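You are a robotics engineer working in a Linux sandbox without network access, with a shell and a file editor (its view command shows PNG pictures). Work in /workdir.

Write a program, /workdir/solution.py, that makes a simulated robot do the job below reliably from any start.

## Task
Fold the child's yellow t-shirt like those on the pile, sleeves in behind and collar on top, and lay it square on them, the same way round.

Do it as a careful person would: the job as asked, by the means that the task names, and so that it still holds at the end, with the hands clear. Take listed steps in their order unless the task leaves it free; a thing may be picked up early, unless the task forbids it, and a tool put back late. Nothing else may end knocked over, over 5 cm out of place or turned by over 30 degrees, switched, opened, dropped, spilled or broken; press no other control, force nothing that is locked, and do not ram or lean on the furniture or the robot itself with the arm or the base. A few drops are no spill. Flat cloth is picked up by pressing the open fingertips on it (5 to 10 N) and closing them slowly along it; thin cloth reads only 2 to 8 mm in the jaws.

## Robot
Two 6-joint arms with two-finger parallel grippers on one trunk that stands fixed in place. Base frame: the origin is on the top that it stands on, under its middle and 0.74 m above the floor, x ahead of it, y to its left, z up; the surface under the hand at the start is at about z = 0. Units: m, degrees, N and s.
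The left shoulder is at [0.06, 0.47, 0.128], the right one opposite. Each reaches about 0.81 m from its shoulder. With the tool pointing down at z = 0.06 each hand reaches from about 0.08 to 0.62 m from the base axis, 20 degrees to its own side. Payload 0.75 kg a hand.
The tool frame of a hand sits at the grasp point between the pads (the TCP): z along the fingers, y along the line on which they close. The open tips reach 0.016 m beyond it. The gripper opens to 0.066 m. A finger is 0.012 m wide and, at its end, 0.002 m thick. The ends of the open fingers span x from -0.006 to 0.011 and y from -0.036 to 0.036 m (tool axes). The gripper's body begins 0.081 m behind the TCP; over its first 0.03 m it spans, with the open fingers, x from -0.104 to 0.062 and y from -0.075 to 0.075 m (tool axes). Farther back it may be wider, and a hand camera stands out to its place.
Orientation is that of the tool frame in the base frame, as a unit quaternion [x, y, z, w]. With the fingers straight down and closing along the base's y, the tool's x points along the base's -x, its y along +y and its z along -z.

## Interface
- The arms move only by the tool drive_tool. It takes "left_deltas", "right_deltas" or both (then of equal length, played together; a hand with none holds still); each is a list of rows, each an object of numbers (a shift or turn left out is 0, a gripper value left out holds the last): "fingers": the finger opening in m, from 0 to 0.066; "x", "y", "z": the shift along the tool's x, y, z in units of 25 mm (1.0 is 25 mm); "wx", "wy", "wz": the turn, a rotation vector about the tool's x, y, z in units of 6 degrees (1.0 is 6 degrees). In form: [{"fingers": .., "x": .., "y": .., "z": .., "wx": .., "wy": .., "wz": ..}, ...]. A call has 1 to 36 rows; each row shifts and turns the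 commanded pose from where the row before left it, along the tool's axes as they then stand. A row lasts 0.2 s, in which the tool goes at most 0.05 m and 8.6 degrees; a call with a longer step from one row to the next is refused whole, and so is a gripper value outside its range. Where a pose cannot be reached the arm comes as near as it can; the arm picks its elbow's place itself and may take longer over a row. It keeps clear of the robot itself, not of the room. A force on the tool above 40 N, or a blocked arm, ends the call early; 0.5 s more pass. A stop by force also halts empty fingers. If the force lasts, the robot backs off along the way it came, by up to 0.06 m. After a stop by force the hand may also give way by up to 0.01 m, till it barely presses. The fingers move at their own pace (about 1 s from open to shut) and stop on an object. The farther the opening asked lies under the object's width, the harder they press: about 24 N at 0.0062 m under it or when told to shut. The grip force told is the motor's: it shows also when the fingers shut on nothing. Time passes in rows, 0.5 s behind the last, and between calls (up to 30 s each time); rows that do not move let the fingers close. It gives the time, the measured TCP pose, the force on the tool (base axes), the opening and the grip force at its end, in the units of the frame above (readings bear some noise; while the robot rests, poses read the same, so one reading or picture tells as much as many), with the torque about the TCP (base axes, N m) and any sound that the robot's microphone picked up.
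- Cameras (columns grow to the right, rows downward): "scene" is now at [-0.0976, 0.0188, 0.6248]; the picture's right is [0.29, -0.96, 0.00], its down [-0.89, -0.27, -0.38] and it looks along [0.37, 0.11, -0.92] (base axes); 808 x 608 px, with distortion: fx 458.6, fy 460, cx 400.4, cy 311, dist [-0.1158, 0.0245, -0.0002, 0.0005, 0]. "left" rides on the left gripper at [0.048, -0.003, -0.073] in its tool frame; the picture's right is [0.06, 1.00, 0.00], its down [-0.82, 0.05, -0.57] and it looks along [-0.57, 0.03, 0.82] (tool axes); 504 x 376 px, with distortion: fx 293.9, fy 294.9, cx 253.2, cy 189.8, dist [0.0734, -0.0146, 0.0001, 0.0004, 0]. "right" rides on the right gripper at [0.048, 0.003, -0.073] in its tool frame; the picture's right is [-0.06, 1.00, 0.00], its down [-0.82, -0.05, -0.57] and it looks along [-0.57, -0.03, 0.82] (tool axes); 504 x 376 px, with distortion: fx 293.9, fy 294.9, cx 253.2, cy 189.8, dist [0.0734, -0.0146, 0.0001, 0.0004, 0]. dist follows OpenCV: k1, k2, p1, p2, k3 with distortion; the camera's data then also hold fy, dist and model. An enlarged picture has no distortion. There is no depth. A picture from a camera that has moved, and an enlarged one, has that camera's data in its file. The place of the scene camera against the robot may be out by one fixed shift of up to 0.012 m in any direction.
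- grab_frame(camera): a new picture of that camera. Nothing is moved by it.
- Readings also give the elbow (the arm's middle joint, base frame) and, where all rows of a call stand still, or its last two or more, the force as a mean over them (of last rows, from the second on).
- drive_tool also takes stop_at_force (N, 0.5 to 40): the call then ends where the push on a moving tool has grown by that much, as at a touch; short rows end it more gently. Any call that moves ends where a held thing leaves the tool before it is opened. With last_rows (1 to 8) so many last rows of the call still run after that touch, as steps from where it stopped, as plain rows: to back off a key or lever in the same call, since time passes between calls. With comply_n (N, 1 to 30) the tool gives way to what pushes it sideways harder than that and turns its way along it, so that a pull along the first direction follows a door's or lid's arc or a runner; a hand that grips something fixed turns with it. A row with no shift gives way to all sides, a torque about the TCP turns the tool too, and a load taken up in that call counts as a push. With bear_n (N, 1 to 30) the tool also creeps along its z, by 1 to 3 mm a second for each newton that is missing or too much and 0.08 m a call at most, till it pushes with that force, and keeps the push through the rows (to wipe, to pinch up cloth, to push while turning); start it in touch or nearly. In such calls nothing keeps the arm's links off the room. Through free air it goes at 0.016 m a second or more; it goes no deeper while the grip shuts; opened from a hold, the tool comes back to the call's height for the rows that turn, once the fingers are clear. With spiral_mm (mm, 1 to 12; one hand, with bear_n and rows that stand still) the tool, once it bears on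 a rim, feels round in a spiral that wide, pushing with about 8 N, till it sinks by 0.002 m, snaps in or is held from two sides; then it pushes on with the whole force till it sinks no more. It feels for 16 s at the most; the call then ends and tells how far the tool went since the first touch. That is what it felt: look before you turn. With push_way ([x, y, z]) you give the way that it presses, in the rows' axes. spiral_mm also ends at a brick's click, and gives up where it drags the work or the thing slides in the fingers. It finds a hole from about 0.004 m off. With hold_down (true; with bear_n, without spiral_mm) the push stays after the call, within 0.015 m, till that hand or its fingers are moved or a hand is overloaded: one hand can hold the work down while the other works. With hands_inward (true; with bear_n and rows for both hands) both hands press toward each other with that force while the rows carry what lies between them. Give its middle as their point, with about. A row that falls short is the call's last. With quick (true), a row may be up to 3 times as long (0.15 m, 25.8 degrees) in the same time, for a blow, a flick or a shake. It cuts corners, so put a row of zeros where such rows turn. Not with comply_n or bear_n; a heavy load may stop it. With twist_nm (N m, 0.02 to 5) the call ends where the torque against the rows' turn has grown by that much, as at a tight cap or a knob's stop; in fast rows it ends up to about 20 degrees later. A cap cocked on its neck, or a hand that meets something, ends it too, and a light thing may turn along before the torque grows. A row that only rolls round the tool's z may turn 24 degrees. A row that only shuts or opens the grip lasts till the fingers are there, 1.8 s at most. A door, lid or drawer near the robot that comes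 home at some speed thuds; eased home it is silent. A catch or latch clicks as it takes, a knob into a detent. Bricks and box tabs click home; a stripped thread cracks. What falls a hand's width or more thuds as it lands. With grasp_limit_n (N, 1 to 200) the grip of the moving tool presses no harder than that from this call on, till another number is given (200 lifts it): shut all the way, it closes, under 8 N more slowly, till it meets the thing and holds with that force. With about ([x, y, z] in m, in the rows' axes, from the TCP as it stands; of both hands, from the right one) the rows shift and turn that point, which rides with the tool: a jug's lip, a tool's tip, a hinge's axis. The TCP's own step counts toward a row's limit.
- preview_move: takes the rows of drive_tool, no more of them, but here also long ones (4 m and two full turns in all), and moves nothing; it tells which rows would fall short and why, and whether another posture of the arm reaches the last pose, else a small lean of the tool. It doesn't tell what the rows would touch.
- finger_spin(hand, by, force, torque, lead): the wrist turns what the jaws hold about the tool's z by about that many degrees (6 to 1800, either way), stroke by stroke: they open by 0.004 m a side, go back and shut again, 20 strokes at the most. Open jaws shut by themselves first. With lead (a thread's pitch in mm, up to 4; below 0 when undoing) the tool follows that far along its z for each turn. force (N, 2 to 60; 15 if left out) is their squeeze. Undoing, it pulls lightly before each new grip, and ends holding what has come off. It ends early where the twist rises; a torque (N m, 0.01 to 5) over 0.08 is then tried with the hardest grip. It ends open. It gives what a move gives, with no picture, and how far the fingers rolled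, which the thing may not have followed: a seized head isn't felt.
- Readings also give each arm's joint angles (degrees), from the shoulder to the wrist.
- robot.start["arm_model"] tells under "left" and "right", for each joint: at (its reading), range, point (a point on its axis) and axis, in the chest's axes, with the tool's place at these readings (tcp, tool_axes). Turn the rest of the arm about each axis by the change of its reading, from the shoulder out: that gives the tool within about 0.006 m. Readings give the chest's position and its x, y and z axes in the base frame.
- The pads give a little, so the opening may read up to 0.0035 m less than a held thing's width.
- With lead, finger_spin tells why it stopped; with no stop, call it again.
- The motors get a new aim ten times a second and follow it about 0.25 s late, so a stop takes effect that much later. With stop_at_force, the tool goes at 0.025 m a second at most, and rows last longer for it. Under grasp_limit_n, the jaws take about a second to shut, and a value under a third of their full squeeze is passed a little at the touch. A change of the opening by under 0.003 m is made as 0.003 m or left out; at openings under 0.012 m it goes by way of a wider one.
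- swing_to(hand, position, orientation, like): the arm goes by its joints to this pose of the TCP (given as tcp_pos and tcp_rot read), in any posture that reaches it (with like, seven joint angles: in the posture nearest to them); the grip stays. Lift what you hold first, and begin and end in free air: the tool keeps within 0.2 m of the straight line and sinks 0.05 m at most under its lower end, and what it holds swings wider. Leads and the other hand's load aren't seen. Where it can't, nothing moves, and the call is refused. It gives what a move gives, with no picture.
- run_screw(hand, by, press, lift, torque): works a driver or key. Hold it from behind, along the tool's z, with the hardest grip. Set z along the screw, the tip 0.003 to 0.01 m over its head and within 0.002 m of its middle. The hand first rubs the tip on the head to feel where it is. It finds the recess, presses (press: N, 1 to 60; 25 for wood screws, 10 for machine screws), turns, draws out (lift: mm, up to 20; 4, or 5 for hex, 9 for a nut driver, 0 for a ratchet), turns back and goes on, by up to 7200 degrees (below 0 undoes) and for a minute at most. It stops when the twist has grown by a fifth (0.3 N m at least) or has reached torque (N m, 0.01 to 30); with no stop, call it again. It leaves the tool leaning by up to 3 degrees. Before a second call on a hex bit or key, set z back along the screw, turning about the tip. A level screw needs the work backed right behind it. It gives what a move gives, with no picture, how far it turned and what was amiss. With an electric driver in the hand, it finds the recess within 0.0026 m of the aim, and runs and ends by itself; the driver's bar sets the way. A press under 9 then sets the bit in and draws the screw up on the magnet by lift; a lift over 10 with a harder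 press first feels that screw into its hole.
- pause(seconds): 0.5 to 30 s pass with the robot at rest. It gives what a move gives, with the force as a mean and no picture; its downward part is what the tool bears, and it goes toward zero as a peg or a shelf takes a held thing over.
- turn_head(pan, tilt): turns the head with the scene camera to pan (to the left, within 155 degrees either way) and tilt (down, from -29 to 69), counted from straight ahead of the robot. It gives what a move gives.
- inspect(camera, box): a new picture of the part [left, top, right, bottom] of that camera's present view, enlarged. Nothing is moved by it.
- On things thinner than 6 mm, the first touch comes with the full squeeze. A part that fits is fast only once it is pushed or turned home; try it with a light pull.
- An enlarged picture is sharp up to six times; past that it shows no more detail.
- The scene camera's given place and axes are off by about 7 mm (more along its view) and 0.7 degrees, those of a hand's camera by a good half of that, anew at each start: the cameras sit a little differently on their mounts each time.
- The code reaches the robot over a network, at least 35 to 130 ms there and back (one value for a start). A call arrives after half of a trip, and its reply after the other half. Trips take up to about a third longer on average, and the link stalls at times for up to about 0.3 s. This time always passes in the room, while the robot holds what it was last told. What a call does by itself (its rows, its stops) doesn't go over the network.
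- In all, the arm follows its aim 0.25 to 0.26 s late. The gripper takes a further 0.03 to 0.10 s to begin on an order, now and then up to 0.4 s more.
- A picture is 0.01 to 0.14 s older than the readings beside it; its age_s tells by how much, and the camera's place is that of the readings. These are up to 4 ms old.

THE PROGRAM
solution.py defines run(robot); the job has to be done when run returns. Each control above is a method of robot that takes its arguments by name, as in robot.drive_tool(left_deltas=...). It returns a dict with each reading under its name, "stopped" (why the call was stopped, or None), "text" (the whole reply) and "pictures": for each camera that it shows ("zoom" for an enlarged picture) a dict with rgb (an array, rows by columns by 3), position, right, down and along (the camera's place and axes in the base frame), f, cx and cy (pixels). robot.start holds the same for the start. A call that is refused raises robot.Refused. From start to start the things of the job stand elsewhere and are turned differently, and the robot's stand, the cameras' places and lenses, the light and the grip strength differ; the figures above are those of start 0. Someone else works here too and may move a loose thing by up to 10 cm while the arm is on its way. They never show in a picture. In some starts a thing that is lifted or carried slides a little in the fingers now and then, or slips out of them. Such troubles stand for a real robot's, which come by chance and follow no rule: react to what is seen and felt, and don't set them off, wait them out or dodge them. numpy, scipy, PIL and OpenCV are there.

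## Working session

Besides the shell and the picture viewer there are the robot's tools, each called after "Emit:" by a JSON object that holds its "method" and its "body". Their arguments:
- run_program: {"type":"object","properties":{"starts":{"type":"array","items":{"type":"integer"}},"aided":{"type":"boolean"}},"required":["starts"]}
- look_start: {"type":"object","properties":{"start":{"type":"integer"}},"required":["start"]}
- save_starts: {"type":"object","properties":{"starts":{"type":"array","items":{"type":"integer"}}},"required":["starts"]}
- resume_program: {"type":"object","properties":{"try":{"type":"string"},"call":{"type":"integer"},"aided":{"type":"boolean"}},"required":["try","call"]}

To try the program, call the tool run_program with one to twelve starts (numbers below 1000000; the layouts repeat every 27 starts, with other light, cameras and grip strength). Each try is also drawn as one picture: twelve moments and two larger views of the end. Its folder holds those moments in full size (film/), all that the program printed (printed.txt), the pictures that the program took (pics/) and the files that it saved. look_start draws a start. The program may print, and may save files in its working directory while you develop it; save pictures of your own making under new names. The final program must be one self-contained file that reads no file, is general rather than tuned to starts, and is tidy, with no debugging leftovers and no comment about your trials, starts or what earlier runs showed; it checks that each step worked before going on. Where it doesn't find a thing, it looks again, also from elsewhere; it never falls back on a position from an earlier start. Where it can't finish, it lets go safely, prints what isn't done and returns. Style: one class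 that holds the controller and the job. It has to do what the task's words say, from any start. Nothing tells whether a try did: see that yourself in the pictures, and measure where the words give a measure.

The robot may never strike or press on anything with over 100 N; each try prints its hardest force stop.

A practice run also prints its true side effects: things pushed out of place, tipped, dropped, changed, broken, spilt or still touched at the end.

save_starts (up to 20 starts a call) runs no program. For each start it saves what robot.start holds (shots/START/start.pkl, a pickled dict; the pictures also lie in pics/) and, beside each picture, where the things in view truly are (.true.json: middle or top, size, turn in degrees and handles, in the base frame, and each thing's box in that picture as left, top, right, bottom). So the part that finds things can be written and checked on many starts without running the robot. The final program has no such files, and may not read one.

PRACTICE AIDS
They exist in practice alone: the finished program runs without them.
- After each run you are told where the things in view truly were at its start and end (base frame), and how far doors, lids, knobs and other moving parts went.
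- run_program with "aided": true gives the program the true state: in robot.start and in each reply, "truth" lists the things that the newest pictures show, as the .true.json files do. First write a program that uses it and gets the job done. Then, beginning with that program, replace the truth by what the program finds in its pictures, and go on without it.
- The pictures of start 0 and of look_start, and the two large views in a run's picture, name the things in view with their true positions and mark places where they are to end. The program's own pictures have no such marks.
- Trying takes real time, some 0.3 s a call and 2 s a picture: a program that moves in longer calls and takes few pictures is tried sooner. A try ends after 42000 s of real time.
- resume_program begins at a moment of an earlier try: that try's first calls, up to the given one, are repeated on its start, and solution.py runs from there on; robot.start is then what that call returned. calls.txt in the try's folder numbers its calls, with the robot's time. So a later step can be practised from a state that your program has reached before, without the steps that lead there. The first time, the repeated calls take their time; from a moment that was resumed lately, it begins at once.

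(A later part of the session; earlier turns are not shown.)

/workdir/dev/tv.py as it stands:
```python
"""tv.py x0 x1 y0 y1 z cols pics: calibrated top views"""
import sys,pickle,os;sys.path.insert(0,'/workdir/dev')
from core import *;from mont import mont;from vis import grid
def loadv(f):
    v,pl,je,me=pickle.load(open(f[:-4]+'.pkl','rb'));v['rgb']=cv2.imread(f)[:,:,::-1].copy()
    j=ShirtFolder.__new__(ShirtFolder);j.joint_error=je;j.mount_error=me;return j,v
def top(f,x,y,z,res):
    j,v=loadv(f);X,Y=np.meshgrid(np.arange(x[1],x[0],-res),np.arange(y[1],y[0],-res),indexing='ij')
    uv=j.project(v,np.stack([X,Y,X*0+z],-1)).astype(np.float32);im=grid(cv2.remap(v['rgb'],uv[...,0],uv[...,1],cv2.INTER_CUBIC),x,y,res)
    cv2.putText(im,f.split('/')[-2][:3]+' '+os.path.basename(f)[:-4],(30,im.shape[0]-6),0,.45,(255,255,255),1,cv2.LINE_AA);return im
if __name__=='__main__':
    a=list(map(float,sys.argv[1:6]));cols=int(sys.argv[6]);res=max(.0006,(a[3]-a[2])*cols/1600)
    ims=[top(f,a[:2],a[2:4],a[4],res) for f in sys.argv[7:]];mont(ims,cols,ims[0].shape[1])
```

Emit:
{"method": "run_program", "body": {"starts": [109,116,117,136,143,144,108,110,111,112,113,121], "aided": true}}

```text
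start 109: the program ran to its end; ended at 185 s after 134 calls; force stops 0; side effects: none; picture: runs/022_start109/film.png
truly, at the start (base frame, m): yellow t-shirt middle [0.241, 0.02, 0.002], its own corners (two of the hem, then the upper outer ends) [[0.424, 0.155, 0.002], [0.423, -0.114, 0.005], [0.154, -0.189, 0.003], [0.154, 0.229, 0.003]], the middle of its top edge [0.081, 0.02, 0.002], 100% lying open; folded pink t-shirt middle [0.255, 0.354, 0.03], turned 64.0 degrees; folded teal t-shirt middle [0.262, 0.362, 0.01], turned 62.0 degrees
truly, at the end (base frame, m): yellow t-shirt middle [0.269, 0.336, 0.058], its own corners (two of the hem, then the upper outer ends) [[0.212, 0.345, 0.042], [0.231, 0.433, 0.05], [0.24, 0.281, 0.047], [0.284, 0.388, 0.059]], the middle of its top edge [0.187, 0.373, 0.042], 25% lying open; folded pink t-shirt middle [0.255, 0.354, 0.03], turned 64.0 degrees; folded teal t-shirt middle [0.262, 0.362, 0.01], turned 62.0 degrees
The shirt lies folded on the pile.

start 116: the program ran to its end; ended at 197 s after 141 calls; force stops 0; side effects: none; picture: runs/022_start116/film.png
truly, at the start (base frame, m): yellow t-shirt middle [0.241, 0.02, 0.002], its own corners (two of the hem, then the upper outer ends) [[0.424, 0.155, 0.002], [0.423, -0.114, 0.005], [0.154, -0.189, 0.003], [0.154, 0.229, 0.003]], the middle of its top edge [0.081, 0.02, 0.002], 100% lying open; folded pink t-shirt middle [0.237, 0.358, 0.03], turned 66.0 degrees; folded teal t-shirt middle [0.244, 0.368, 0.01], turned 64.0 degrees
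truly, at the end (base frame, m): yellow t-shirt middle [0.269, 0.349, 0.058], its own corners (two of the hem, then the upper outer ends) [[0.187, 0.333, 0.042], [0.241, 0.406, 0.042], [0.238, 0.313, 0.064], [0.28, 0.401, 0.063]], the middle of its top edge [0.189, 0.379, 0.042], 26% lying open; folded pink t-shirt middle [0.237, 0.358, 0.03], turned 66.0 degrees; folded teal t-shirt middle [0.244, 0.368, 0.01], turned 64.0 degrees
The shirt lies folded on the pile.

start 117: the program ran to its end; ended at 199 s after 147 calls; force stops 0; side effects: none; picture: runs/022_start117/film.png
truly, at the start (base frame, m): yellow t-shirt middle [0.241, 0.02, 0.002], its own corners (two of the hem, then the upper outer ends) [[0.423, 0.155, 0.002], [0.424, -0.114, 0.005], [0.154, -0.189, 0.003], [0.153, 0.229, 0.003]], the middle of its top edge [0.081, 0.02, 0.002], 100% lying open; folded pink t-shirt middle [0.264, 0.353, 0.03], turned 60.0 degrees; folded teal t-shirt middle [0.272, 0.359, 0.01], turned 58.0 degrees
truly, at the end (base frame, m): yellow t-shirt middle [0.274, 0.341, 0.058], its own corners (two of the hem, then the upper outer ends) [[0.185, 0.356, 0.042], [0.25, 0.435, 0.051], [0.245, 0.302, 0.056], [0.285, 0.393, 0.063]], the middle of its top edge [0.191, 0.378, 0.045], 25% lying open; folded pink t-shirt middle [0.264, 0.353, 0.03], turned 60.0 degrees; folded teal t-shirt middle [0.272, 0.359, 0.01], turned 58.0 degrees
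The shirt lies folded on the pile.

start 136: the program ran to its end; ended at 179 s after 137 calls; force stops 0; side effects: none; picture: runs/022_start136/film.png
truly, at the start (base frame, m): yellow t-shirt middle [0.241, 0.02, 0.002], its own corners (two of the hem, then the upper outer ends) [[0.424, 0.155, 0.002], [0.423, -0.114, 0.005], [0.154, -0.189, 0.003], [0.154, 0.229, 0.003]], the middle of its top edge [0.081, 0.02, 0.002], 100% lying open; folded pink t-shirt middle [0.255, 0.354, 0.03], turned 64.0 degrees; folded teal t-shirt middle [0.262, 0.362, 0.01], turned 62.0 degrees
truly, at the end (base frame, m): yellow t-shirt middle [0.27, 0.343, 0.057], its own corners (two of the hem, then the upper outer ends) [[0.187, 0.346, 0.044], [0.241, 0.405, 0.042], [0.241, 0.303, 0.059], [0.271, 0.387, 0.068]], the middle of its top edge [0.199, 0.363, 0.041], 26% lying open; folded pink t-shirt middle [0.255, 0.354, 0.03], turned 64.0 degrees; folded teal t-shirt middle [0.262, 0.362, 0.01], turned 62.0 degrees
The shirt lies folded on the pile.

start 143: the program ran to its end; ended at 197 s after 143 calls; force stops 0; side effects: none; picture: runs/022_start143/film.png
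truly, at the start (base frame, m): yellow t-shirt middle [0.241, 0.02, 0.002], its own corners (two of the hem, then the upper outer ends) [[0.424, 0.155, 0.002], [0.423, -0.114, 0.005], [0.154, -0.189, 0.003], [0.154, 0.229, 0.003]], the middle of its top edge [0.081, 0.02, 0.002], 100% lying open; folded pink t-shirt middle [0.237, 0.358, 0.03], turned 66.0 degrees; folded teal t-shirt middle [0.244, 0.368, 0.01], turned 64.0 degrees
truly, at the end (base frame, m): yellow t-shirt middle [0.253, 0.342, 0.058], its own corners (two of the hem, then the upper outer ends) [[0.157, 0.33, 0.042], [0.247, 0.438, 0.048], [0.225, 0.303, 0.063], [0.26, 0.392, 0.053]], the middle of its top edge [0.173, 0.382, 0.042], 25% lying open; folded pink t-shirt middle [0.237, 0.358, 0.03], turned 66.0 degrees; folded teal t-shirt middle [0.244, 0.368, 0.01], turned 64.0 degrees
The shirt lies folded on the pile.

start 144: the program ran to its end; ended at 184 s after 138 calls; force stops 0; side effects: none; picture: runs/022_start144/film.png
truly, at the start (base frame, m): yellow t-shirt middle [0.241, 0.02, 0.002], its own corners (two of the hem, then the upper outer ends) [[0.424, 0.155, 0.002], [0.423, -0.114, 0.005], [0.154, -0.189, 0.003], [0.154, 0.229, 0.003]], the middle of its top edge [0.081, 0.02, 0.002], 100% lying open; folded pink t-shirt middle [0.264, 0.353, 0.03], turned 60.0 degrees; folded teal t-shirt middle [0.272, 0.359, 0.01], turned 58.0 degrees
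truly, at the end (base frame, m): yellow t-shirt middle [0.275, 0.348, 0.056], its own corners (two of the hem, then the upper outer ends) [[0.172, 0.333, 0.048], [0.229, 0.413, 0.042], [0.25, 0.316, 0.056], [0.275, 0.402, 0.066]], the middle of its top edge [0.203, 0.399, 0.042], 26% lying open; folded pink t-shirt middle [0.264, 0.353, 0.03], turned 60.0 degrees; folded teal t-shirt middle [0.272, 0.359, 0.01], turned 58.0 degrees
The shirt lies folded on the pile.

start 108: the program ran to its end; ended at 204 s after 146 calls; force stops 0; side effects: none; picture: runs/022_start108/film.png
truly, at the start (base frame, m): yellow t-shirt middle [0.241, 0.02, 0.002], its own corners (two of the hem, then the upper outer ends) [[0.424, 0.155, 0.002], [0.423, -0.114, 0.005], [0.154, -0.189, 0.003], [0.154, 0.229, 0.003]], the middle of its top edge [0.081, 0.02, 0.002], 100% lying open; folded pink t-shirt middle [0.295, 0.366, 0.03], turned 113.0 degrees; folded teal t-shirt middle [0.295, 0.369, 0.01], turned 110.0 degrees
truly, at the end (base frame, m): yellow t-shirt middle [0.312, 0.371, 0.057], its own corners (two of the hem, then the upper outer ends) [[0.257, 0.302, 0.05], [0.232, 0.38, 0.059], [0.329, 0.323, 0.059], [0.282, 0.407, 0.068]], the middle of its top edge [0.232, 0.334, 0.042], 27% lying open; folded pink t-shirt middle [0.295, 0.366, 0.03], turned 113.0 degrees; folded teal t-shirt middle [0.295, 0.369, 0.01], turned 110.0 degrees
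The shirt lies folded on the pile.

start 110: the program ran to its end; ended at 179 s after 139 calls; force stops 0; side effects: none; picture: runs/022_start110/film.png
truly, at the start (base frame, m): yellow t-shirt middle [0.241, 0.02, 0.002], its own corners (two of the hem, then the upper outer ends) [[0.423, 0.155, 0.002], [0.424, -0.114, 0.005], [0.154, -0.189, 0.003], [0.153, 0.229, 0.003]], the middle of its top edge [0.081, 0.02, 0.002], 100% lying open; folded pink t-shirt middle [0.312, 0.305, 0.03], turned 93.0 degrees; folded teal t-shirt middle [0.313, 0.313, 0.01], turned 91.0 degrees
truly, at the end (base frame, m): yellow t-shirt middle [0.328, 0.3, 0.057], its own corners (two of the hem, then the upper outer ends) [[0.25, 0.256, 0.042], [0.231, 0.331, 0.049], [0.324, 0.253, 0.058], [0.314, 0.349, 0.063]], the middle of its top edge [0.24, 0.297, 0.042], 26% lying open; folded pink t-shirt middle [0.312, 0.305, 0.03], turned 93.0 degrees; folded teal t-shirt middle [0.313, 0.313, 0.01], turned 91.0 degrees
The shirt lies folded on the pile.

start 111: the program ran to its end; ended at 195 s after 138 calls; force stops 0; side effects: none; picture: runs/022_start111/film.png
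truly, at the start (base frame, m): yellow t-shirt middle [0.241, 0.02, 0.002], its own corners (two of the hem, then the upper outer ends) [[0.424, 0.155, 0.002], [0.423, -0.114, 0.005], [0.154, -0.189, 0.003], [0.154, 0.229, 0.003]], the middle of its top edge [0.081, 0.02, 0.002], 100% lying open; folded pink t-shirt middle [0.28, 0.391, 0.03], turned 115.0 degrees; folded teal t-shirt middle [0.279, 0.394, 0.01], turned 112.0 degrees
truly, at the end (base frame, m): yellow t-shirt middle [0.298, 0.396, 0.057], its own corners (two of the hem, then the upper outer ends) [[0.249, 0.33, 0.044], [0.19, 0.397, 0.049], [0.318, 0.35, 0.059], [0.26, 0.426, 0.06]], the middle of its top edge [0.218, 0.345, 0.055], 25% lying open; folded pink t-shirt middle [0.28, 0.391, 0.03], turned 115.0 degrees; folded teal t-shirt middle [0.279, 0.394, 0.01], turned 112.0 degrees
The shirt lies folded on the pile.

start 112: the program ran to its end; ended at 182 s after 141 calls; force stops 0; side effects: none; picture: runs/022_start112/film.png
truly, at the start (base frame, m): yellow t-shirt middle [0.241, 0.02, 0.002], its own corners (two of the hem, then the upper outer ends) [[0.424, 0.155, 0.002], [0.423, -0.114, 0.005], [0.154, -0.189, 0.003], [0.154, 0.229, 0.003]], the middle of its top edge [0.081, 0.02, 0.002], 100% lying open; folded pink t-shirt middle [0.275, 0.416, 0.03], turned 65.0 degrees; folded teal t-shirt middle [0.282, 0.425, 0.01], turned 62.0 degrees
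truly, at the end (base frame, m): yellow t-shirt middle [0.286, 0.409, 0.058], its own corners (two of the hem, then the upper outer ends) [[0.199, 0.401, 0.042], [0.241, 0.479, 0.048], [0.26, 0.375, 0.061], [0.294, 0.45, 0.069]], the middle of its top edge [0.205, 0.449, 0.049], 26% lying open; folded pink t-shirt middle [0.275, 0.416, 0.03], turned 65.0 degrees; folded teal t-shirt middle [0.282, 0.425, 0.01], turned 62.0 degrees
The shirt lies folded on the pile.

start 113: the program ran to its end; ended at 192 s after 145 calls; force stops 0; side effects: none; picture: runs/022_start113/film.png
truly, at the start (base frame, m): yellow t-shirt middle [0.241, 0.02, 0.002], its own corners (two of the hem, then the upper outer ends) [[0.424, 0.155, 0.002], [0.423, -0.114, 0.005], [0.154, -0.189, 0.003], [0.154, 0.229, 0.003]], the middle of its top edge [0.081, 0.02, 0.002], 100% lying open; folded pink t-shirt middle [0.247, 0.363, 0.03], turned 126.0 degrees; folded teal t-shirt middle [0.246, 0.374, 0.01], turned 123.0 degrees
truly, at the end (base frame, m): yellow t-shirt middle [0.262, 0.369, 0.058], its own corners (two of the hem, then the upper outer ends) [[0.221, 0.277, 0.044], [0.166, 0.351, 0.051], [0.289, 0.332, 0.061], [0.22, 0.404, 0.058]], the middle of its top edge [0.19, 0.309, 0.054], 25% lying open; folded pink t-shirt middle [0.247, 0.363, 0.03], turned 126.0 degrees; folded teal t-shirt middle [0.246, 0.374, 0.01], turned 123.0 degrees
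The shirt lies folded on the pile.

start 121: the program ran to its end; ended at 197 s after 144 calls; force stops 0; side effects: none; picture: runs/022_start121/film.png
truly, at the start (base frame, m): yellow t-shirt middle [0.241, 0.02, 0.002], its own corners (two of the hem, then the upper outer ends) [[0.423, 0.155, 0.002], [0.424, -0.114, 0.005], [0.154, -0.189, 0.003], [0.153, 0.229, 0.003]], the middle of its top edge [0.081, 0.02, 0.002], 100% lying open; folded pink t-shirt middle [0.277, 0.418, 0.03], turned 100.0 degrees; folded teal t-shirt middle [0.277, 0.421, 0.01], turned 97.0 degrees
truly, at the end (base frame, m): yellow t-shirt middle [0.296, 0.419, 0.057], its own corners (two of the hem, then the upper outer ends) [[0.225, 0.403, 0.042], [0.215, 0.442, 0.047], [0.32, 0.36, 0.042], [0.264, 0.46, 0.062]], the middle of its top edge [0.215, 0.389, 0.045], 25% lying open; folded pink t-shirt middle [0.277, 0.418, 0.03], turned 100.0 degrees; folded teal t-shirt middle [0.277, 0.421, 0.01], turned 97.0 degrees
The shirt lies folded on the pile.
```

```bash
cd /workdir/dev; python3 q.py 022; grep -h -E "SKEW|LANDING" ../runs/022_*/log.txt; python3 rep.py 022 over 0
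```

```text
022 108 rect 178x154 ang 0 fill 0.87 w [131, 151, 146] edges u 9,9 v -3,-11 neck 2 top 85 op 5.7>5.5 | RELAY:0  
022 109 rect 179x152 ang 0 fill 0.86 w [143, 140, 143] edges u 5,6 v -5,-15 neck -3 top 86 op 6.5>5.5 | RELAY:1  
022 110 rect 178x149 ang 3 fill 0.87 w [129, 143, 145] edges u 1,4 v 2,-12 neck 1 top 78 op 6.5>5.1 | RELAY:0  
022 111 rect 182x144 ang 9 fill 0.89 w [130, 140, 114] edges u -3,11 v 5,-4 neck -16 top 78 op 7.0>6.2 | RELAY:1  
022 112 rect 175x148 ang 0 fill 0.88 w [133, 140, 145] edges u 5,2 v 7,-7 neck 0 top 85 op 6.5>5.7 | RELAY:0  
022 113 rect 177x147 ang 3 fill 0.87 w [125, 136, 137] edges u 1,3 v 8,-8 neck -10 top 79 op 5.8>5.4 | RELAY:1  
022 116 rect 185x156 ang -1 fill 0.83 w [118, 152, 146] edges u 6,13 v 8,2 neck -5 top 93 op 5.9>4.7 | RELAY:0  
022 117 rect 178x144 ang 3 fill 0.87 w [133, 140, 124] edges u 3,6 v 8,-9 neck -14 top 82 op 6.7>6.4 | RELAY:1  
022 121 rect 182x139 ang 8 fill 0.87 w [121, 137, 125] edges u 0,10 v 4,-11 neck -14 top 79 op 4.7>4.3 | RELAY:1  
022 136 rect 185x163 ang 8 fill 0.78 w [125, 159, 133] edges u -2,4 v -2,3 neck -17 top 86 op 6.2>6.0 | RELAY:0  
022 143 rect 177x151 ang -8 fill 0.84 w [121, 146, 120] edges u -1,7 v 1,-7 neck -1 top 86 op 5.6>5.0 | RELAY:1  
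022 144 rect 181x149 ang 5 fill 0.86 w [133, 143, 146] edges u 3,2 v 8,2 neck 4 top 79 op 6.1>5.0 | RELAY:0  
LANDING -0.0200
SKEW 4.5694 -0.0045
LANDING 0.0080
SKEW 2.9511 -0.0128
SKEW 5.7338 0.0030
LANDING -0.0200
SKEW 4.1275 -0.0018
LANDING -0.0200
SKEW -1.2198 -0.0013
SKEW 2.0846 0.0045
LANDING 0.0040
SKEW 5.4733 -0.0111
LANDING -0.0200
SKEW -1.7510 -0.0005
SKEW 0.2576 0.0013
LANDING 0.0180
SKEW 4.7422 -0.0065
LANDING -0.0020
SKEW 2.0574 -0.0072
SKEW 3.8462 0.0043
LANDING 0.0080
SKEW 4.2526 -0.0051
SKEW 4.0674 0.0048
LANDING 0.0100
SKEW 12.6300 -0.0014
LANDING 0.0180
SKEW 4.1381 -0.0050
SKEW 2.1396 0.0009
LANDING -0.0000
SKEW 2.7479 0.0026
```

```bash
cd /workdir/dev; wc core.py; cat core.py
```

```text
  769  4938 42710 core.py
"""Folds the yellow t-shirt like those on the pile and lays it square on top of them."""
import cv2
import numpy as np
from scipy.ndimage import binary_fill_holes, map_coordinates
from scipy.optimize import least_squares
from scipy.spatial.transform import Rotation

HANDS = ("left", "right")
SIDES = {"left": 1, "right": -1}
UP = np.array([0.0, 0.0, 1.0])
LEVEL = np.array([1.0, 1.0, 0.0])
TIP = np.array([0.0, 0.0, 0.016])       # fingertips in the tool frame
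OPEN = 0.066
FLAT_Z, STRIP_Z, PACKET_Z = 0.002, 0.008, 0.015     # height of the shirt's outline: open, sides in, halved
RIM = 0.7                               # height of the pile's outline, as a part of its whole height
GRID = np.stack(np.meshgrid(np.arange(0.0, 0.6, 0.001), np.arange(-0.45, 0.65, 0.001), 0.0,
                            indexing="ij"), -1)[:, :, 0]


def heading(degrees):
    return np.array([np.cos(np.radians(degrees)), np.sin(np.radians(degrees)), 0.0])


def bearing(vector):
    return np.degrees(np.arctan2(vector[1], vector[0]))


def turn(rotvec):
    return cv2.Rodrigues(np.asarray(rotvec, float))[0]


def rotvec(matrix):
    return Rotation.from_matrix(matrix).as_rotvec()


def fingers_down(yaw, tilt=0.0, toward=0.0):
    """Tool axes: the hand camera faces the heading yaw, the fingers lean by tilt to the heading toward."""
    return turn(np.radians(tilt) * heading(toward - 90)) @ turn(np.radians(yaw) * UP) @ np.diag([-1.0, 1.0, -1.0])


def grown(mask, cells):
    return cv2.distanceTransform((~mask).astype(np.uint8), cv2.DIST_L2, 5) <= cells


def shrunk(mask, cells):
    return ~grown(~mask, cells)


def patches(mask):
    """The connected parts of a mask, largest first."""
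    _, labels, stats, _ = cv2.connectedComponentsWithStats(mask.astype(np.uint8))
    return [labels == label + 1 for label in np.argsort(-stats[1:, cv2.CC_STAT_AREA])[:6]] or [mask]


def require(condition, trouble):
    if not condition:
        raise RuntimeError(trouble)


class ShirtFolder:
    """Poses are the true ones of the point between the fingertips, as (position, axes).

    Directions called "along" run from the collar down the shirt, "across" to the left of that.
    """

    def __init__(self, robot):
        self.robot = robot
        self.state = robot.start
        self.model = robot.start["arm_model"]
        self.chest = np.array(robot.start["chest position"], float)
        self.joint_error = {hand: np.zeros(7) for hand in HANDS}
        self.mount_error = {camera: np.zeros(6) for camera in HANDS + ("scene",)}
        self.lag_sums = {hand: np.tile([[0.1, 0.0, 0.0], [0.0, 0.02, 0.0]], (7, 1, 1)) for hand in HANDS}
        self.command, self.goal, self.trim, self.posture, self.drift = {}, {}, {}, {}, {}
        self.trail = {}                 # for each hand that holds cloth, its way since it took hold
        self.overview = self.shirt = self.pile = None
        for hand in HANDS:
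            self.command[hand] = self.reading(hand)
            self.resync(hand)

    # ---------------------------------------------------------------- kinematics

    def joints(self, hand):
        return np.radians(self.state[hand + "_joint angles"])

    def chain(self, hand, joints):
        """The tool's pose, and a point and the axis of each joint, at these joint angles."""
        model = self.model[hand]
        axes, shift = np.eye(3), self.chest
        hinges = []
        for angle, point, axis in zip(joints - np.radians(model["at"]), np.array(model["point"]), np.array(model["axis"])):
            hinges.append((axes @ point + shift, axes @ axis))
            step = turn(angle * axis)
            shift, axes = shift + axes @ (point - step @ point), axes @ step
        return axes @ model["tcp"] + shift, axes @ np.transpose(model["tool_axes"]), np.array(hinges)

    @staticmethod
    def displacement(hinges, angles):
        """The rigid motion that the hand makes when the joints turn on by these angles."""
        axes, shift = np.eye(3), np.zeros(3)
        for (point, axis), angle in zip(hinges, angles):
            step = turn(angle * axis)
            shift, axes = shift + axes @ (point - step @ point), axes @ step
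        return shift, axes

    def solve(self, hand, position, axes, joints):
        """Joint angles near the given ones for a pose of the tool."""
        for _ in range(6):
            at, turned, hinges = self.chain(hand, joints)
            miss = np.r_[position - at, 0.2 * rotvec(axes @ turned.T)]
            slope = np.c_[np.cross(hinges[:, 1], at - hinges[:, 0]), 0.2 * hinges[:, 1]]
            joints = joints + slope @ np.linalg.solve(slope.T @ slope + 1e-4 * np.eye(6), miss)
        return joints

    def reading(self, hand):
        return np.array(self.state[hand + "_tcp_pos"]), Rotation.from_quat(self.state[hand + "_tcp_rot"]).as_matrix()

    def pose(self, hand):
        position, axes = self.reading(hand)
        shift, turned = self.displacement(self.chain(hand, self.joints(hand))[2], self.joint_error[hand])
        return turned @ (position + axes @ TIP) + shift, turned @ axes

    def resync(self, hand):
        """Makes the hand's goal the pose that it has."""
        self.goal[hand], self.posture[hand] = self.pose(hand), self.joints(hand) + self.joint_error[hand]
        self.trim[hand], self.drift[hand] = np.zeros(3), np.zeros(7)

    def loads(self, hand):
        """What makes each joint rest off its aim: the way it last turned (friction) and the hand's lever (weight)."""
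        position, _, hinges = self.chain(hand, self.posture[hand])
        lever = np.cross(hinges[:, 1], (hinges[5, 0] + position) / 2 - hinges[:, 0])[:, 2]
        return np.c_[self.drift[hand], lever]

    def learn_lag(self, hand):
        """Adds how far the joints now rest from their aim to the least-squares sums that predict it."""
        joints, loads = self.joints(hand), self.loads(hand)
        position, axes, _ = self.chain(hand, joints)
        (at, turned), (aim, aim_axes) = self.reading(hand), self.command[hand]
        lag = joints - self.solve(hand, position + aim - at, aim_axes @ turned.T @ axes, joints)
        self.lag_sums[hand] += loads[:, :, None] * np.c_[loads, lag][:, None, :]

    def aim(self, hand, position, axes):
        """The pose to command next, so that the fingertips truly come to this one."""
        position = position + self.trim[hand] - axes @ TIP
        before, self.posture[hand] = self.posture[hand], self.solve(hand, position, axes, self.posture[hand])
        self.drift[hand] = np.clip(self.drift[hand] + (self.posture[hand] - before) / np.radians(0.5), -1, 1)
        sums = self.lag_sums[hand]
        lag = (np.linalg.solve(sums[..., :2], sums[..., 2:])[..., 0] * self.loads(hand)).sum(1)
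        shift, turned = self.displacement(self.chain(hand, self.posture[hand])[2], -self.joint_error[hand] - lag)
        return turned @ position + shift, turned @ axes

    # ---------------------------------------------------------------- motion

    def rows(self, waypoints):
        """Rows that take each hand on to its (position, axes, opening)."""
        steps = {}
        for hand, (position, axes, _) in waypoints.items():
            (start, turned), self.command[hand] = self.command[hand], self.aim(hand, position, axes)
            steps[hand] = turned.T @ (self.command[hand][0] - start), rotvec(turned.T @ self.command[hand][1])
            self.goal[hand] = position, axes
        count = 1 + int(max(max(np.linalg.norm(shift) / 0.049, np.degrees(np.linalg.norm(swing)) / 8.4)
                            for shift, swing in steps.values()))
        rows = [{} for _ in range(count)]
        for hand, (shift, swing) in steps.items():
            for index, row in enumerate(rows):
                step = np.r_[turn(-swing * index / count) @ shift / 0.025, np.degrees(swing) / 6] / count
                row[hand] = dict(zip(("x", "y", "z", "wx", "wy", "wz"), step.round(5).tolist()))
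                if waypoints[hand][2] is not None:
                    row[hand]["fingers"] = round(float(waypoints[hand][2]), 5)
        return rows

    def follow(self, paths):
        """Plays equally long lists of (position, axes, opening), one for each hand; None keeps the opening."""
        waypoints = [dict(zip(paths, points)) for points in zip(*paths.values())]
        while waypoints:
            part = waypoints[:20]
            rows = [row for points in part for row in self.rows(points)]
            if not all(self.drive({hand: [row[hand] for row in rows[first:first + 36]] for hand in paths})
                       for first in range(0, len(rows), 36)):
                misses = [max(np.linalg.norm(self.goal[hand][0] - points[hand][0]) for hand in paths) for points in part]
                require(min(misses) < 0.03, "the place is out of the arm's reach")
                part = part[:np.argmin(misses) + 1]
            for hand in set(paths) & set(self.trail):
                self.trail[hand] += [points[hand][:2] for points in part]
            require(all(map(self.holds, self.trail)), "the cloth slipped out of the fingers")
            waypoints = waypoints[len(part):]

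    def drive(self, rows):
        """Sends rows to the arms; tells whether all of them could be reached."""
        self.state = self.robot.drive_tool(**{hand + "_deltas": deltas for hand, deltas in rows.items()})
        short = self.state["stopped"] or "out of reach" in self.state["text"]
        if short:
            for hand in rows:
                self.command[hand] = self.reading(hand)
                self.resync(hand)
        require(not self.state["stopped"], f"the arm was stopped ({self.state['stopped']})")
        return not short

    def move(self, goals, step=0.035):
        """Takes each hand straight to its (position, axes, opening); None keeps the axes or the opening."""
        spans = {}
        for hand, (position, axes, _) in goals.items():
            start, turned = self.goal[hand]
            spans[hand] = position - start, np.zeros(3) if axes is None else rotvec(axes @ turned.T)
        count = 1 + int(max(max(np.linalg.norm(shift) / step, np.degrees(np.linalg.norm(swing)) / 6.5)
                            for shift, swing in spans.values()))
        self.follow({hand: [(self.goal[hand][0] + shift * part, turn(swing * part) @ self.goal[hand][1], goals[hand][2])
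                            for part in np.arange(1, count + 1) / count]
                     for hand, (shift, swing) in spans.items()})
        for hand, (position, _, _) in goals.items():
            if position[2] > 0.035 and hand not in self.trail:
                self.learn_lag(hand)

    def shift(self, hands, by, step=0.02):
        self.move({hand: (self.goal[hand][0] + by, None, None) for hand in hands}, step)

    def settle(self, hands):
        """Takes out what is left between the goal and the hand."""
        for _ in range(2):
            misses = {hand: self.goal[hand][0] - self.pose(hand)[0] for hand in hands}
            misses = {hand: miss for hand, miss in misses.items() if np.linalg.norm(miss) > 0.0025}
            if not misses:
                return
            for hand, miss in misses.items():
                self.trim[hand] = np.clip(self.trim[hand] + 0.7 * miss, -0.015, 0.015)
            self.follow({hand: [(*self.goal[hand], None)] for hand in misses})

    def park(self, hands=HANDS):
        """Takes the hands up and aside, out of the scene camera's view of the work."""
        goals = {}
        for hand in hands:
            side = 1 if hand == "left" else -1
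            self.trim[hand] = np.zeros(3)
            goals[hand] = np.array([0.33, side * 0.30, 0.24]), fingers_down(-35 * side), OPEN
        self.move(goals, 0.04)

    # ---------------------------------------------------------------- gripping

    def holds(self, hand):
        return self.state[hand + "_opening"] > 0.0007

    def press(self, hands, force):
        """Lowers the fingertips till they bear with about this force, beyond the 3 N that friction shows."""
        for _ in range(5):
            missing = {hand: force + 3 - self.state[hand + "_ft_force"][2] for hand in hands}
            deeper = {hand: [(self.goal[hand][0] - UP * min(0.0013 * miss, 0.006), self.goal[hand][1], None)]
                      for hand, miss in missing.items() if miss > 1.2}
            if not deeper:
                return
            self.follow(deeper)

    def touch_down(self, grips, opening, force, mask, height):
        """Sets the open fingers of each hand down at its (position, axes), if the shirt still lies as in the mask."""
        rest = {hand: position + UP * abs(axes[2, 1]) * opening / 2 for hand, (position, axes) in grips.items()}
        self.move({hand: (rest[hand] + 0.09 * UP, grips[hand][1], opening) for hand in grips}, 0.04)
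        self.shift(grips, -0.05 * UP)
        self.settle(grips)
        strayed = self.cloth(self.picture("scene"), height) & ~grown(mask, 7)
        require(strayed.sum() < 400, "the shirt was moved")
        self.follow({hand: [(rest[hand] + over * UP, grips[hand][1], None) for over in (0.028, 0.016, 0.006, -0.004)]
                     for hand in grips})
        self.press(grips, force)

    def shut(self, hands):
        self.drive({hand: [{"fingers": 0.0}] for hand in hands})
        require(all(map(self.holds, hands)), "the fingers got no hold of the cloth")
        for hand in hands:
            self.trail[hand], self.trim[hand] = [self.pose(hand)], np.zeros(3)

    def release(self, hands, opening):
        for hand in hands:
            self.trail.pop(hand, None)
        self.drive({hand: [{"fingers": opening}] for hand in hands})

    def back_out(self):
        """Lays held cloth back where it was taken up, lets go, and takes the hands clear."""
        trails, self.trail = self.trail, {}
        if any(map(self.holds, trails)):
            self.follow({hand: [(*pose, None) for pose in trail[::-1]] for hand, trail in trails.items()})
        low = [hand for hand in HANDS if self.goal[hand][0][2] < 0.15]
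        if low:
            self.release(low, 0.03)
            self.shift(low, 0.09 * UP)
        self.park()

    @staticmethod
    def arch(start, end, height, rows, bulge=0.0):
        """Points of an arched path, with the part of the way that each has come."""
        parts = np.linspace(0, 1, rows + 1)[1:]
        parts = (parts + (1 - np.cos(np.pi * parts)) / 2) / 2
        lift = UP * (height - (start[2] + end[2]) / 2) + bulge
        return [(start + (end - start) * part + lift * np.sin(np.pi * part), part) for part in parts]

    # ---------------------------------------------------------------- cameras

    def picture(self, camera, box=None):
        """A picture with the camera's place as the robot gives it."""
        reply = self.robot.inspect(camera=camera, box=box) if box else self.robot.grab_frame(camera=camera)
        shot = next(iter(reply["pictures"].values()))
        lens = np.array([[shot["f"], 0, shot["cx"]], [0, shot.get("fy", shot["f"]), shot["cy"]], [0, 0, 1]])
< truncated lines 302-514 >
...3, 0.11, 0.10), 0, 0, 0), ((-0.03, 0.13, 0.12), 60, 0, 0), ((-0.01, 0.14, 0.15), -90, 0, 0),
                    ((0.13, 0.12, 0.06), -90, 15, -90), ((0.05, 0.06, 0.07), -90, 30, 180),
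                    ((-0.06, -0.10, 0.08), -90, 35, -90), ((-0.07, -0.16, 0.05), -90, 40, -90)]
        mask = self.cloth(self.overview, FLAT_Z)
        scene, views = self.close_up(GRID[mask]), []
        for hand, side in zip(HANDS, (1, -1)):
            for shift, yaw, tilt, toward in postures:
                position = GRID[mask].mean(0) + np.multiply(shift, [1, side, 1])
                self.move({hand: (position, fingers_down(side * yaw, tilt, side * toward), OPEN)}, 0.04)
                views.append(self.picture(hand))
            self.shift([hand], 0.1 * UP, 0.035)
            self.park([hand])
        require((self.cloth(self.picture("scene"), FLAT_Z) & ~grown(mask, 3)).sum() < 300, "the shirt was moved")
        misfit = self.fit_errors(scene, views)
        for hand in HANDS:
            self.resync(hand)
        require(misfit < 0.002, "the cameras disagree about the shirt")

    # ---------------------------------------------------------------- the job

    SLACK, DX, WIDER, T1, OFF, BULGE, ARCH, FLARE = 0.078, -0.005, -0.003, 50, 20, 0.035, 0.08, 0.015
    STROKE, STROKE2, REACH, SOPEN, SDX = 0.018, 0.003, 0.075, 0.02, 0.01
    SPREAD, HEM_SHORT, INSET, SIDE_IN, HEM_ARCH, HEM_OPEN = 0.008, 0.082, 0.013, 0.016, 0.14, 0.036
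    HEM_Z, LONGER, HEM_FORCE = 0.04, 0.016, 4.0
    SCOOP_TILT, SCOOP_OPEN, END_TILT, END_Z, LAND, CLEAR, RELAY = 25, 0.063, 50, 0.02, -0.02, 0.148, 0

    def sight(self):
        """Turns the head till the spread shirt and the pile are both in view."""
        self.park()
        for pan, tilt in ((15, 56), (0, 60), (30, 52), (-20, 56), (15, 45)):
            self.state = self.robot.turn_head(pan=pan, tilt=tilt)
            try:
                self.measure_open_shirt(self.look(FLAT_Z))
                self.find_pile(self.overview, 0.03)
                return
            except RuntimeError as trouble:
                missing = trouble
        raise missing

    def survey(self):
        self.sight()
        self.calibrate()
        self.shirt = self.measure_open_shirt(self.look(FLAT_Z))
        self.pile = self.measure_pile()

    def crease(self, mask, along, out):
        """How far along out a side's crease belongs, so that the collar lies in the middle of the pile's width."""
        points = GRID[mask]
        collar = points[points @ along < (points @ along).min() + 0.01] @ out
        require(np.ptp(collar) > 0.07, "the collar is not in sight")
        return (collar.min() + collar.max() + self.pile["width"]) / 2 + self.WIDER

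    def pull_in(self, hand, mask, along, out):
        """Draws the held sleeve on till the side's crease runs straight and where it belongs."""
        side = np.sign(np.cross(along, out)[2])
        for _ in range(2):
            mask = self.cloth(self.close_up(GRID[mask]), STRIP_Z)
            crease, (point, way) = self.crease(mask, along, out), self.edge(GRID[mask], along, side, 0.15, 0.9)
            require((GRID[mask] @ out).max() - crease < 0.04, "the side did not turn over")
            flare = np.clip(way @ out - self.FLARE, 0, 0.07)
            wide = np.clip(point @ out - crease - 0.085 * flare, 0, 0.02)
            self.note('PULL', wide, flare)
            if wide < 0.002 and flare < 0.012:
                return
            self.shift([hand], -1.7 * wide * out - 0.2 * flare * along, 0.008)

    def note(self, *a):
        pass

    def fold_over(self, mask, along, out):
        """Takes the cloth that reaches farthest in the direction out, and lays that side in."""
        hand, side = ("right", 1) if out[1] > 0 else ("left", -1)
        yaw, way = bearing(out), heading(bearing(out - 0.27 * along))
        grip = GRID[mask][np.argmax(GRID[mask] @ way)] - 0.008 * way
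        end = grip - (2 * (grip @ out - self.crease(mask, along, out)) - self.SLACK) * out + self.DX * along
        self.touch_down({hand: (grip, fingers_down(yaw, 40, yaw))}, 0.03, 5.0, mask, FLAT_Z)
        self.shut([hand])
        # Swinging out toward the hem turns the whole side over with the sleeve; the lean keeps the wrist bent.
        self.follow({hand: [(point, fingers_down(yaw, 40 + (self.T1 - 40) * part, yaw + self.OFF * side * part), None) for point, part in
                            self.arch(grip + 0.008 * UP, end + 0.035 * UP, self.ARCH, 14, self.BULGE * along)]})
        self.pull_in(hand, mask, along, out)
        end = self.goal[hand][0] * LEVEL + self.SDX * along
        self.release([hand], OPEN)
        # The cuff is left curled back: stroke it out flat, clear of the crease and of what lies beneath.
        low = self.STROKE + (0 if side > 0 else self.STROKE2)
        self.move({hand: (end + 0.07 * UP, fingers_down(yaw, 30, yaw + 10 * side), None)}, 0.02)
        self.move({hand: (end + 0.065 * UP + 0.04 * out, None, self.SOPEN)}, 0.02)
        self.note('CURL')
        self.move({hand: (end + 0.033 * UP + 0.034 * out, None, None)}, 0.015)
        self.move({hand: (end + low * UP + 0.016 * out, None, None)}, 0.01)
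        self.move({hand: (end + low * UP - self.REACH * out, None, None)}, 0.015)
        self.move({hand: (end + 0.09 * UP - self.REACH * out, fingers_down(yaw, 15, yaw), None)}, 0.025)
        self.park([hand])

    def fold_side(self, side):
        """Folds the left (1) or the right side in."""
        mask = self.look(FLAT_Z)
        along = max((self.edge(GRID[mask], self.shirt["along"], which, 0.55, 0.92)[1] for which in (1, -1)),
                    key=self.shirt["along"].dot)
        out = side * np.cross(UP, along)
        if (GRID[mask] @ out).max() - self.crease(mask, along, out) > 0.025:
            self.fold_over(mask, along, out)
            mask = self.look(STRIP_Z)
        require((GRID[mask] @ out).max() - self.crease(mask, along, out) < 0.025, "a side of the shirt still sticks out")

    def take_hem(self, strip):
        """Pinches both corners of the hem, spreads them and draws the strip straight, away from the trunk."""
        along, across, yaw, grips = strip["along"], strip["across"], bearing(strip["along"]), {}
        for hand, side in SIDES.items():
            corner = self.edge(GRID[strip["mask"]], along, side, 0.85, 0.95)[0]
            grip = corner + ((strip["end"] - corner) @ along - self.INSET) * along - self.SIDE_IN * side * across
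            grips[hand] = grip, fingers_down(yaw + 90 * side, 15, yaw - 90 * side)
        self.touch_down(grips, self.HEM_OPEN, self.HEM_FORCE, strip["mask"], STRIP_Z)
        self.shut(HANDS)
        draw = np.clip(0.11 - strip["collar"][0], 0.01, 0.05) * along + 0.012 * UP
        self.move({hand: (grips[hand][0] + draw + self.SPREAD * side * across, None, None)
                   for hand, side in SIDES.items()}, 0.015)

    def lay_hem(self, strip):
        """Carries the held hem over to its mirror image in a line square across the middle of the strip."""
        mask = self.cloth(self.close_up(GRID[strip["mask"]], 0.06), STRIP_Z)
        shoulders, waist = self.centre_line(mask, strip["along"], (0.12, 0.26), (0.43, 0.57))
        along = heading(bearing(waist - shoulders))
        across = np.cross(UP, along)
        middle = shoulders + (((GRID[mask] - shoulders) @ along).min() + strip["length"] / 2 + self.LONGER) * along
        apart = (self.goal["left"][0] - self.goal["right"][0]) @ across
        self.note('AXIS', bearing(along), middle, apart)
        paths = {}
        for hand, side in SIDES.items():
            start, axes = self.goal[hand]
            end = middle - ((start - middle) @ along) * along + side * apart / 2 * across + self.HEM_Z * UP
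            paths[hand] = [(point, axes, None) for point, _ in self.arch(start, end, self.HEM_ARCH, 20)]
        self.follow(paths)
        self.release(HANDS, 0.045)
        self.shift(HANDS, 0.07 * UP - 0.02 * along)
        self.park()

    def fold_in_half(self):
        strip = self.measure_folded(STRIP_Z)
        if strip["length"] > self.pile["length"] + 0.04:
            self.take_hem(strip)
            self.lay_hem(strip)
        require(self.measure_folded(PACKET_Z)["length"] < self.pile["length"] + 0.04, "the hem has not come over")

    def take_packet(self, packet, roll, floor):
        """Scoops the folded shirt up by the middle of its fold, till it hangs collar down."""
        along, yaw = packet["along"], bearing(packet["along"])
        tilt, opening = self.SCOOP_TILT, self.SCOOP_OPEN
        axes = fingers_down(yaw + roll, tilt, yaw + 180)
        grip = packet["end"] + (0.004 - opening / 2 * np.cos(np.radians(tilt))) * along + floor * UP
        self.touch_down({"left": (grip, axes)}, opening, 3.0, packet["mask"], floor + PACKET_Z)
        start, sink = self.goal["left"][0], -opening / 2 * np.sin(np.radians(tilt)) * UP - 0.006 * along
        self.follow({"left": [(start + sink * part, axes, opening * (1 - part)) for part in (0.25, 0.5, 0.72, 1.0)]})
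        self.shut(["left"])
        self.follow({"left": [(grip + (0.01 + 0.21 * np.sin(angle)) * UP - (0.006 + 0.09 * (1 - np.cos(angle))) * along,
                               fingers_down(yaw + roll, tilt * (1 - angle / np.pi * 2), yaw + 180), None)
                              for angle in np.linspace(0, np.pi / 2, 11)[1:]]})

    def landing(self):
        """Where the collar is set down: short of its place, to be drawn on, but clear of the arm's own base."""
        shoulder = self.chain("left", self.joints("left"))[2][0, 0] * LEVEL
        places = [self.pile["collar"] + step * self.pile["along"] for step in np.arange(self.LAND, 0.02, 0.002)]
        return next((place for place in places if np.linalg.norm(place - shoulder) > self.CLEAR), places[-1])

    def bring_over_pile(self, hang):
        """Turns the hanging shirt's chest to the pile's collar end and holds it there, wherever the pile now is."""
        lookout = np.array([0.25, 0.07, self.pile["top"] + hang + 0.05])
        for _ in range(3):
            self.move({"left": (lookout, fingers_down(0), None)}, 0.03)
            self.overview = self.picture("scene")
            rough = self.find_pile(self.overview, self.pile["top"])
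            pile = self.pile = self.find_pile(self.close_up(GRID[rough["mask"]]), self.pile["top"])
            yaw = bearing(pile["along"])
            self.move({"left": (lookout + [0.02, 0.08, 0], fingers_down(min(yaw + 90, 80)), None)}, 0.03)
            self.move({"left": (self.landing() + lookout[2] * UP, fingers_down(yaw + 90, 35, yaw + 180), None)}, 0.025)
            view = self.picture("scene")
            alike = np.linalg.norm(self.tints(view) - pile["tint"], axis=2) < 0.12
            seen = self.footprint(view, self.coloured(view) & alike, RIM * pile["top"])
            if (shrunk(seen, 3) & grown(pile["mask"], 100) & ~grown(pile["mask"], 8)).sum() < 300:
                return
        raise RuntimeError("the pile keeps moving")

    def laying_path(self, collar, yaw, hang):
        """The hand's way from holding the shirt hanging over this place to having it laid out from there."""
        return [(collar + (hang - 0.025) * np.sin(angle) ** 1.3 * heading(yaw) + (self.END_Z + (hang - 0.01) * np.cos(angle)) * UP,
                 fingers_down(yaw + 90, 35 + (self.END_TILT - 35) * angle / np.pi * 2, yaw + 180), None)
                for angle in np.linspace(0, np.pi / 2, 13)]

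    def centre_line(self, mask, along, *spans):
        """Points midway between the shirt's sides, one for each span of its length."""
        return [sum(self.edge(GRID[mask], along, side, *span)[0] for side in (1, -1)) / 2 for span in spans]

    def lay_packet(self, length):
        """Sets the collar end down on the pile's, lowers the rest away from it and draws the shirt into place."""
        hang = length - 0.03
        self.bring_over_pile(hang)
        along, across, yaw, top = self.pile["along"], self.pile["across"], bearing(self.pile["along"]), self.pile["top"]
        start = self.landing() - 0.004 * across + top * UP
        self.note('LANDING', (start - self.pile['collar']) @ along)
        path = self.laying_path(start, yaw, hang)
        self.follow({"left": path})
        for again in range(self.RELAY + 1):
            near, far = self.centre_line(self.measure_laid()["mask"], along, (0.2, 0.38), (0.62, 0.8))
            skew, aside = np.degrees(np.arcsin((far - near) @ across / np.linalg.norm(far - near))), (self.pile["centre"] - (near + far) / 2) @ across - 0.004
            self.note('SKEW', skew, aside)
            if again == self.RELAY:
                break
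            self.follow({"left": path[::-1]})
            middle = (near + far) / 2
            start = middle + turn(-np.radians(skew - 1.5) * UP) @ (start - middle) + aside * across
            path = self.laying_path(start, yaw - skew + 1.5, hang)
            self.follow({"left": path})
        for _ in range(4):
            laid = self.measure_laid()
            short = (self.pile["centre"] - laid["collar"]) @ along - length / 2 + 0.002
            aside = (self.pile["centre"] - laid["centre"]) @ across - 0.003
            if short < 0.004:
                break
            pull = min(short, 0.025)
            self.shift(["left"], pull * along + np.clip(aside, -pull / 3, pull / 3) * across, 0.008)
        self.release(["left"], 0.03)
        self.move({"left": (self.goal["left"][0] + 0.035 * along + 0.015 * UP, fingers_down(yaw + 90, 42, yaw + 180), None)}, 0.012)
        self.move({"left": (self.goal["left"][0] + 0.1 * UP, fingers_down(yaw + 90), None)}, 0.03)
        self.park(["left"])

    def stack(self):
        packet = self.measure_folded(PACKET_Z)
        self.take_packet(packet, -90, 0.0)
        self.lay_packet(packet["length"])

    def attempt(self, step):
        """Does a step of the job, backing out and looking anew when it goes wrong."""
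        for tries_left in (2, 1, 0):
            try:
                return step()
            except (RuntimeError, self.robot.Refused):
                self.back_out()
                if not tries_left:
                    raise

    def run(self):
        steps = [("finding the shirt and the pile", self.survey),
                 ("folding the left side in", lambda: self.fold_side(1)),
                 ("folding the right side in", lambda: self.fold_side(-1)),
                 ("folding the shirt in half", self.fold_in_half),
                 ("laying it square on the pile", self.stack)]
        for index, (_, step) in enumerate(steps):
            try:
                self.attempt(step)
            except (RuntimeError, self.robot.Refused) as trouble:
                print(f"Stopped: {trouble}. Not done: {', '.join(name for name, _ in steps[index:])}.")
                return
        print("The shirt lies folded on the pile.")


def run(robot):
    ShirtFolder(robot).run()
```

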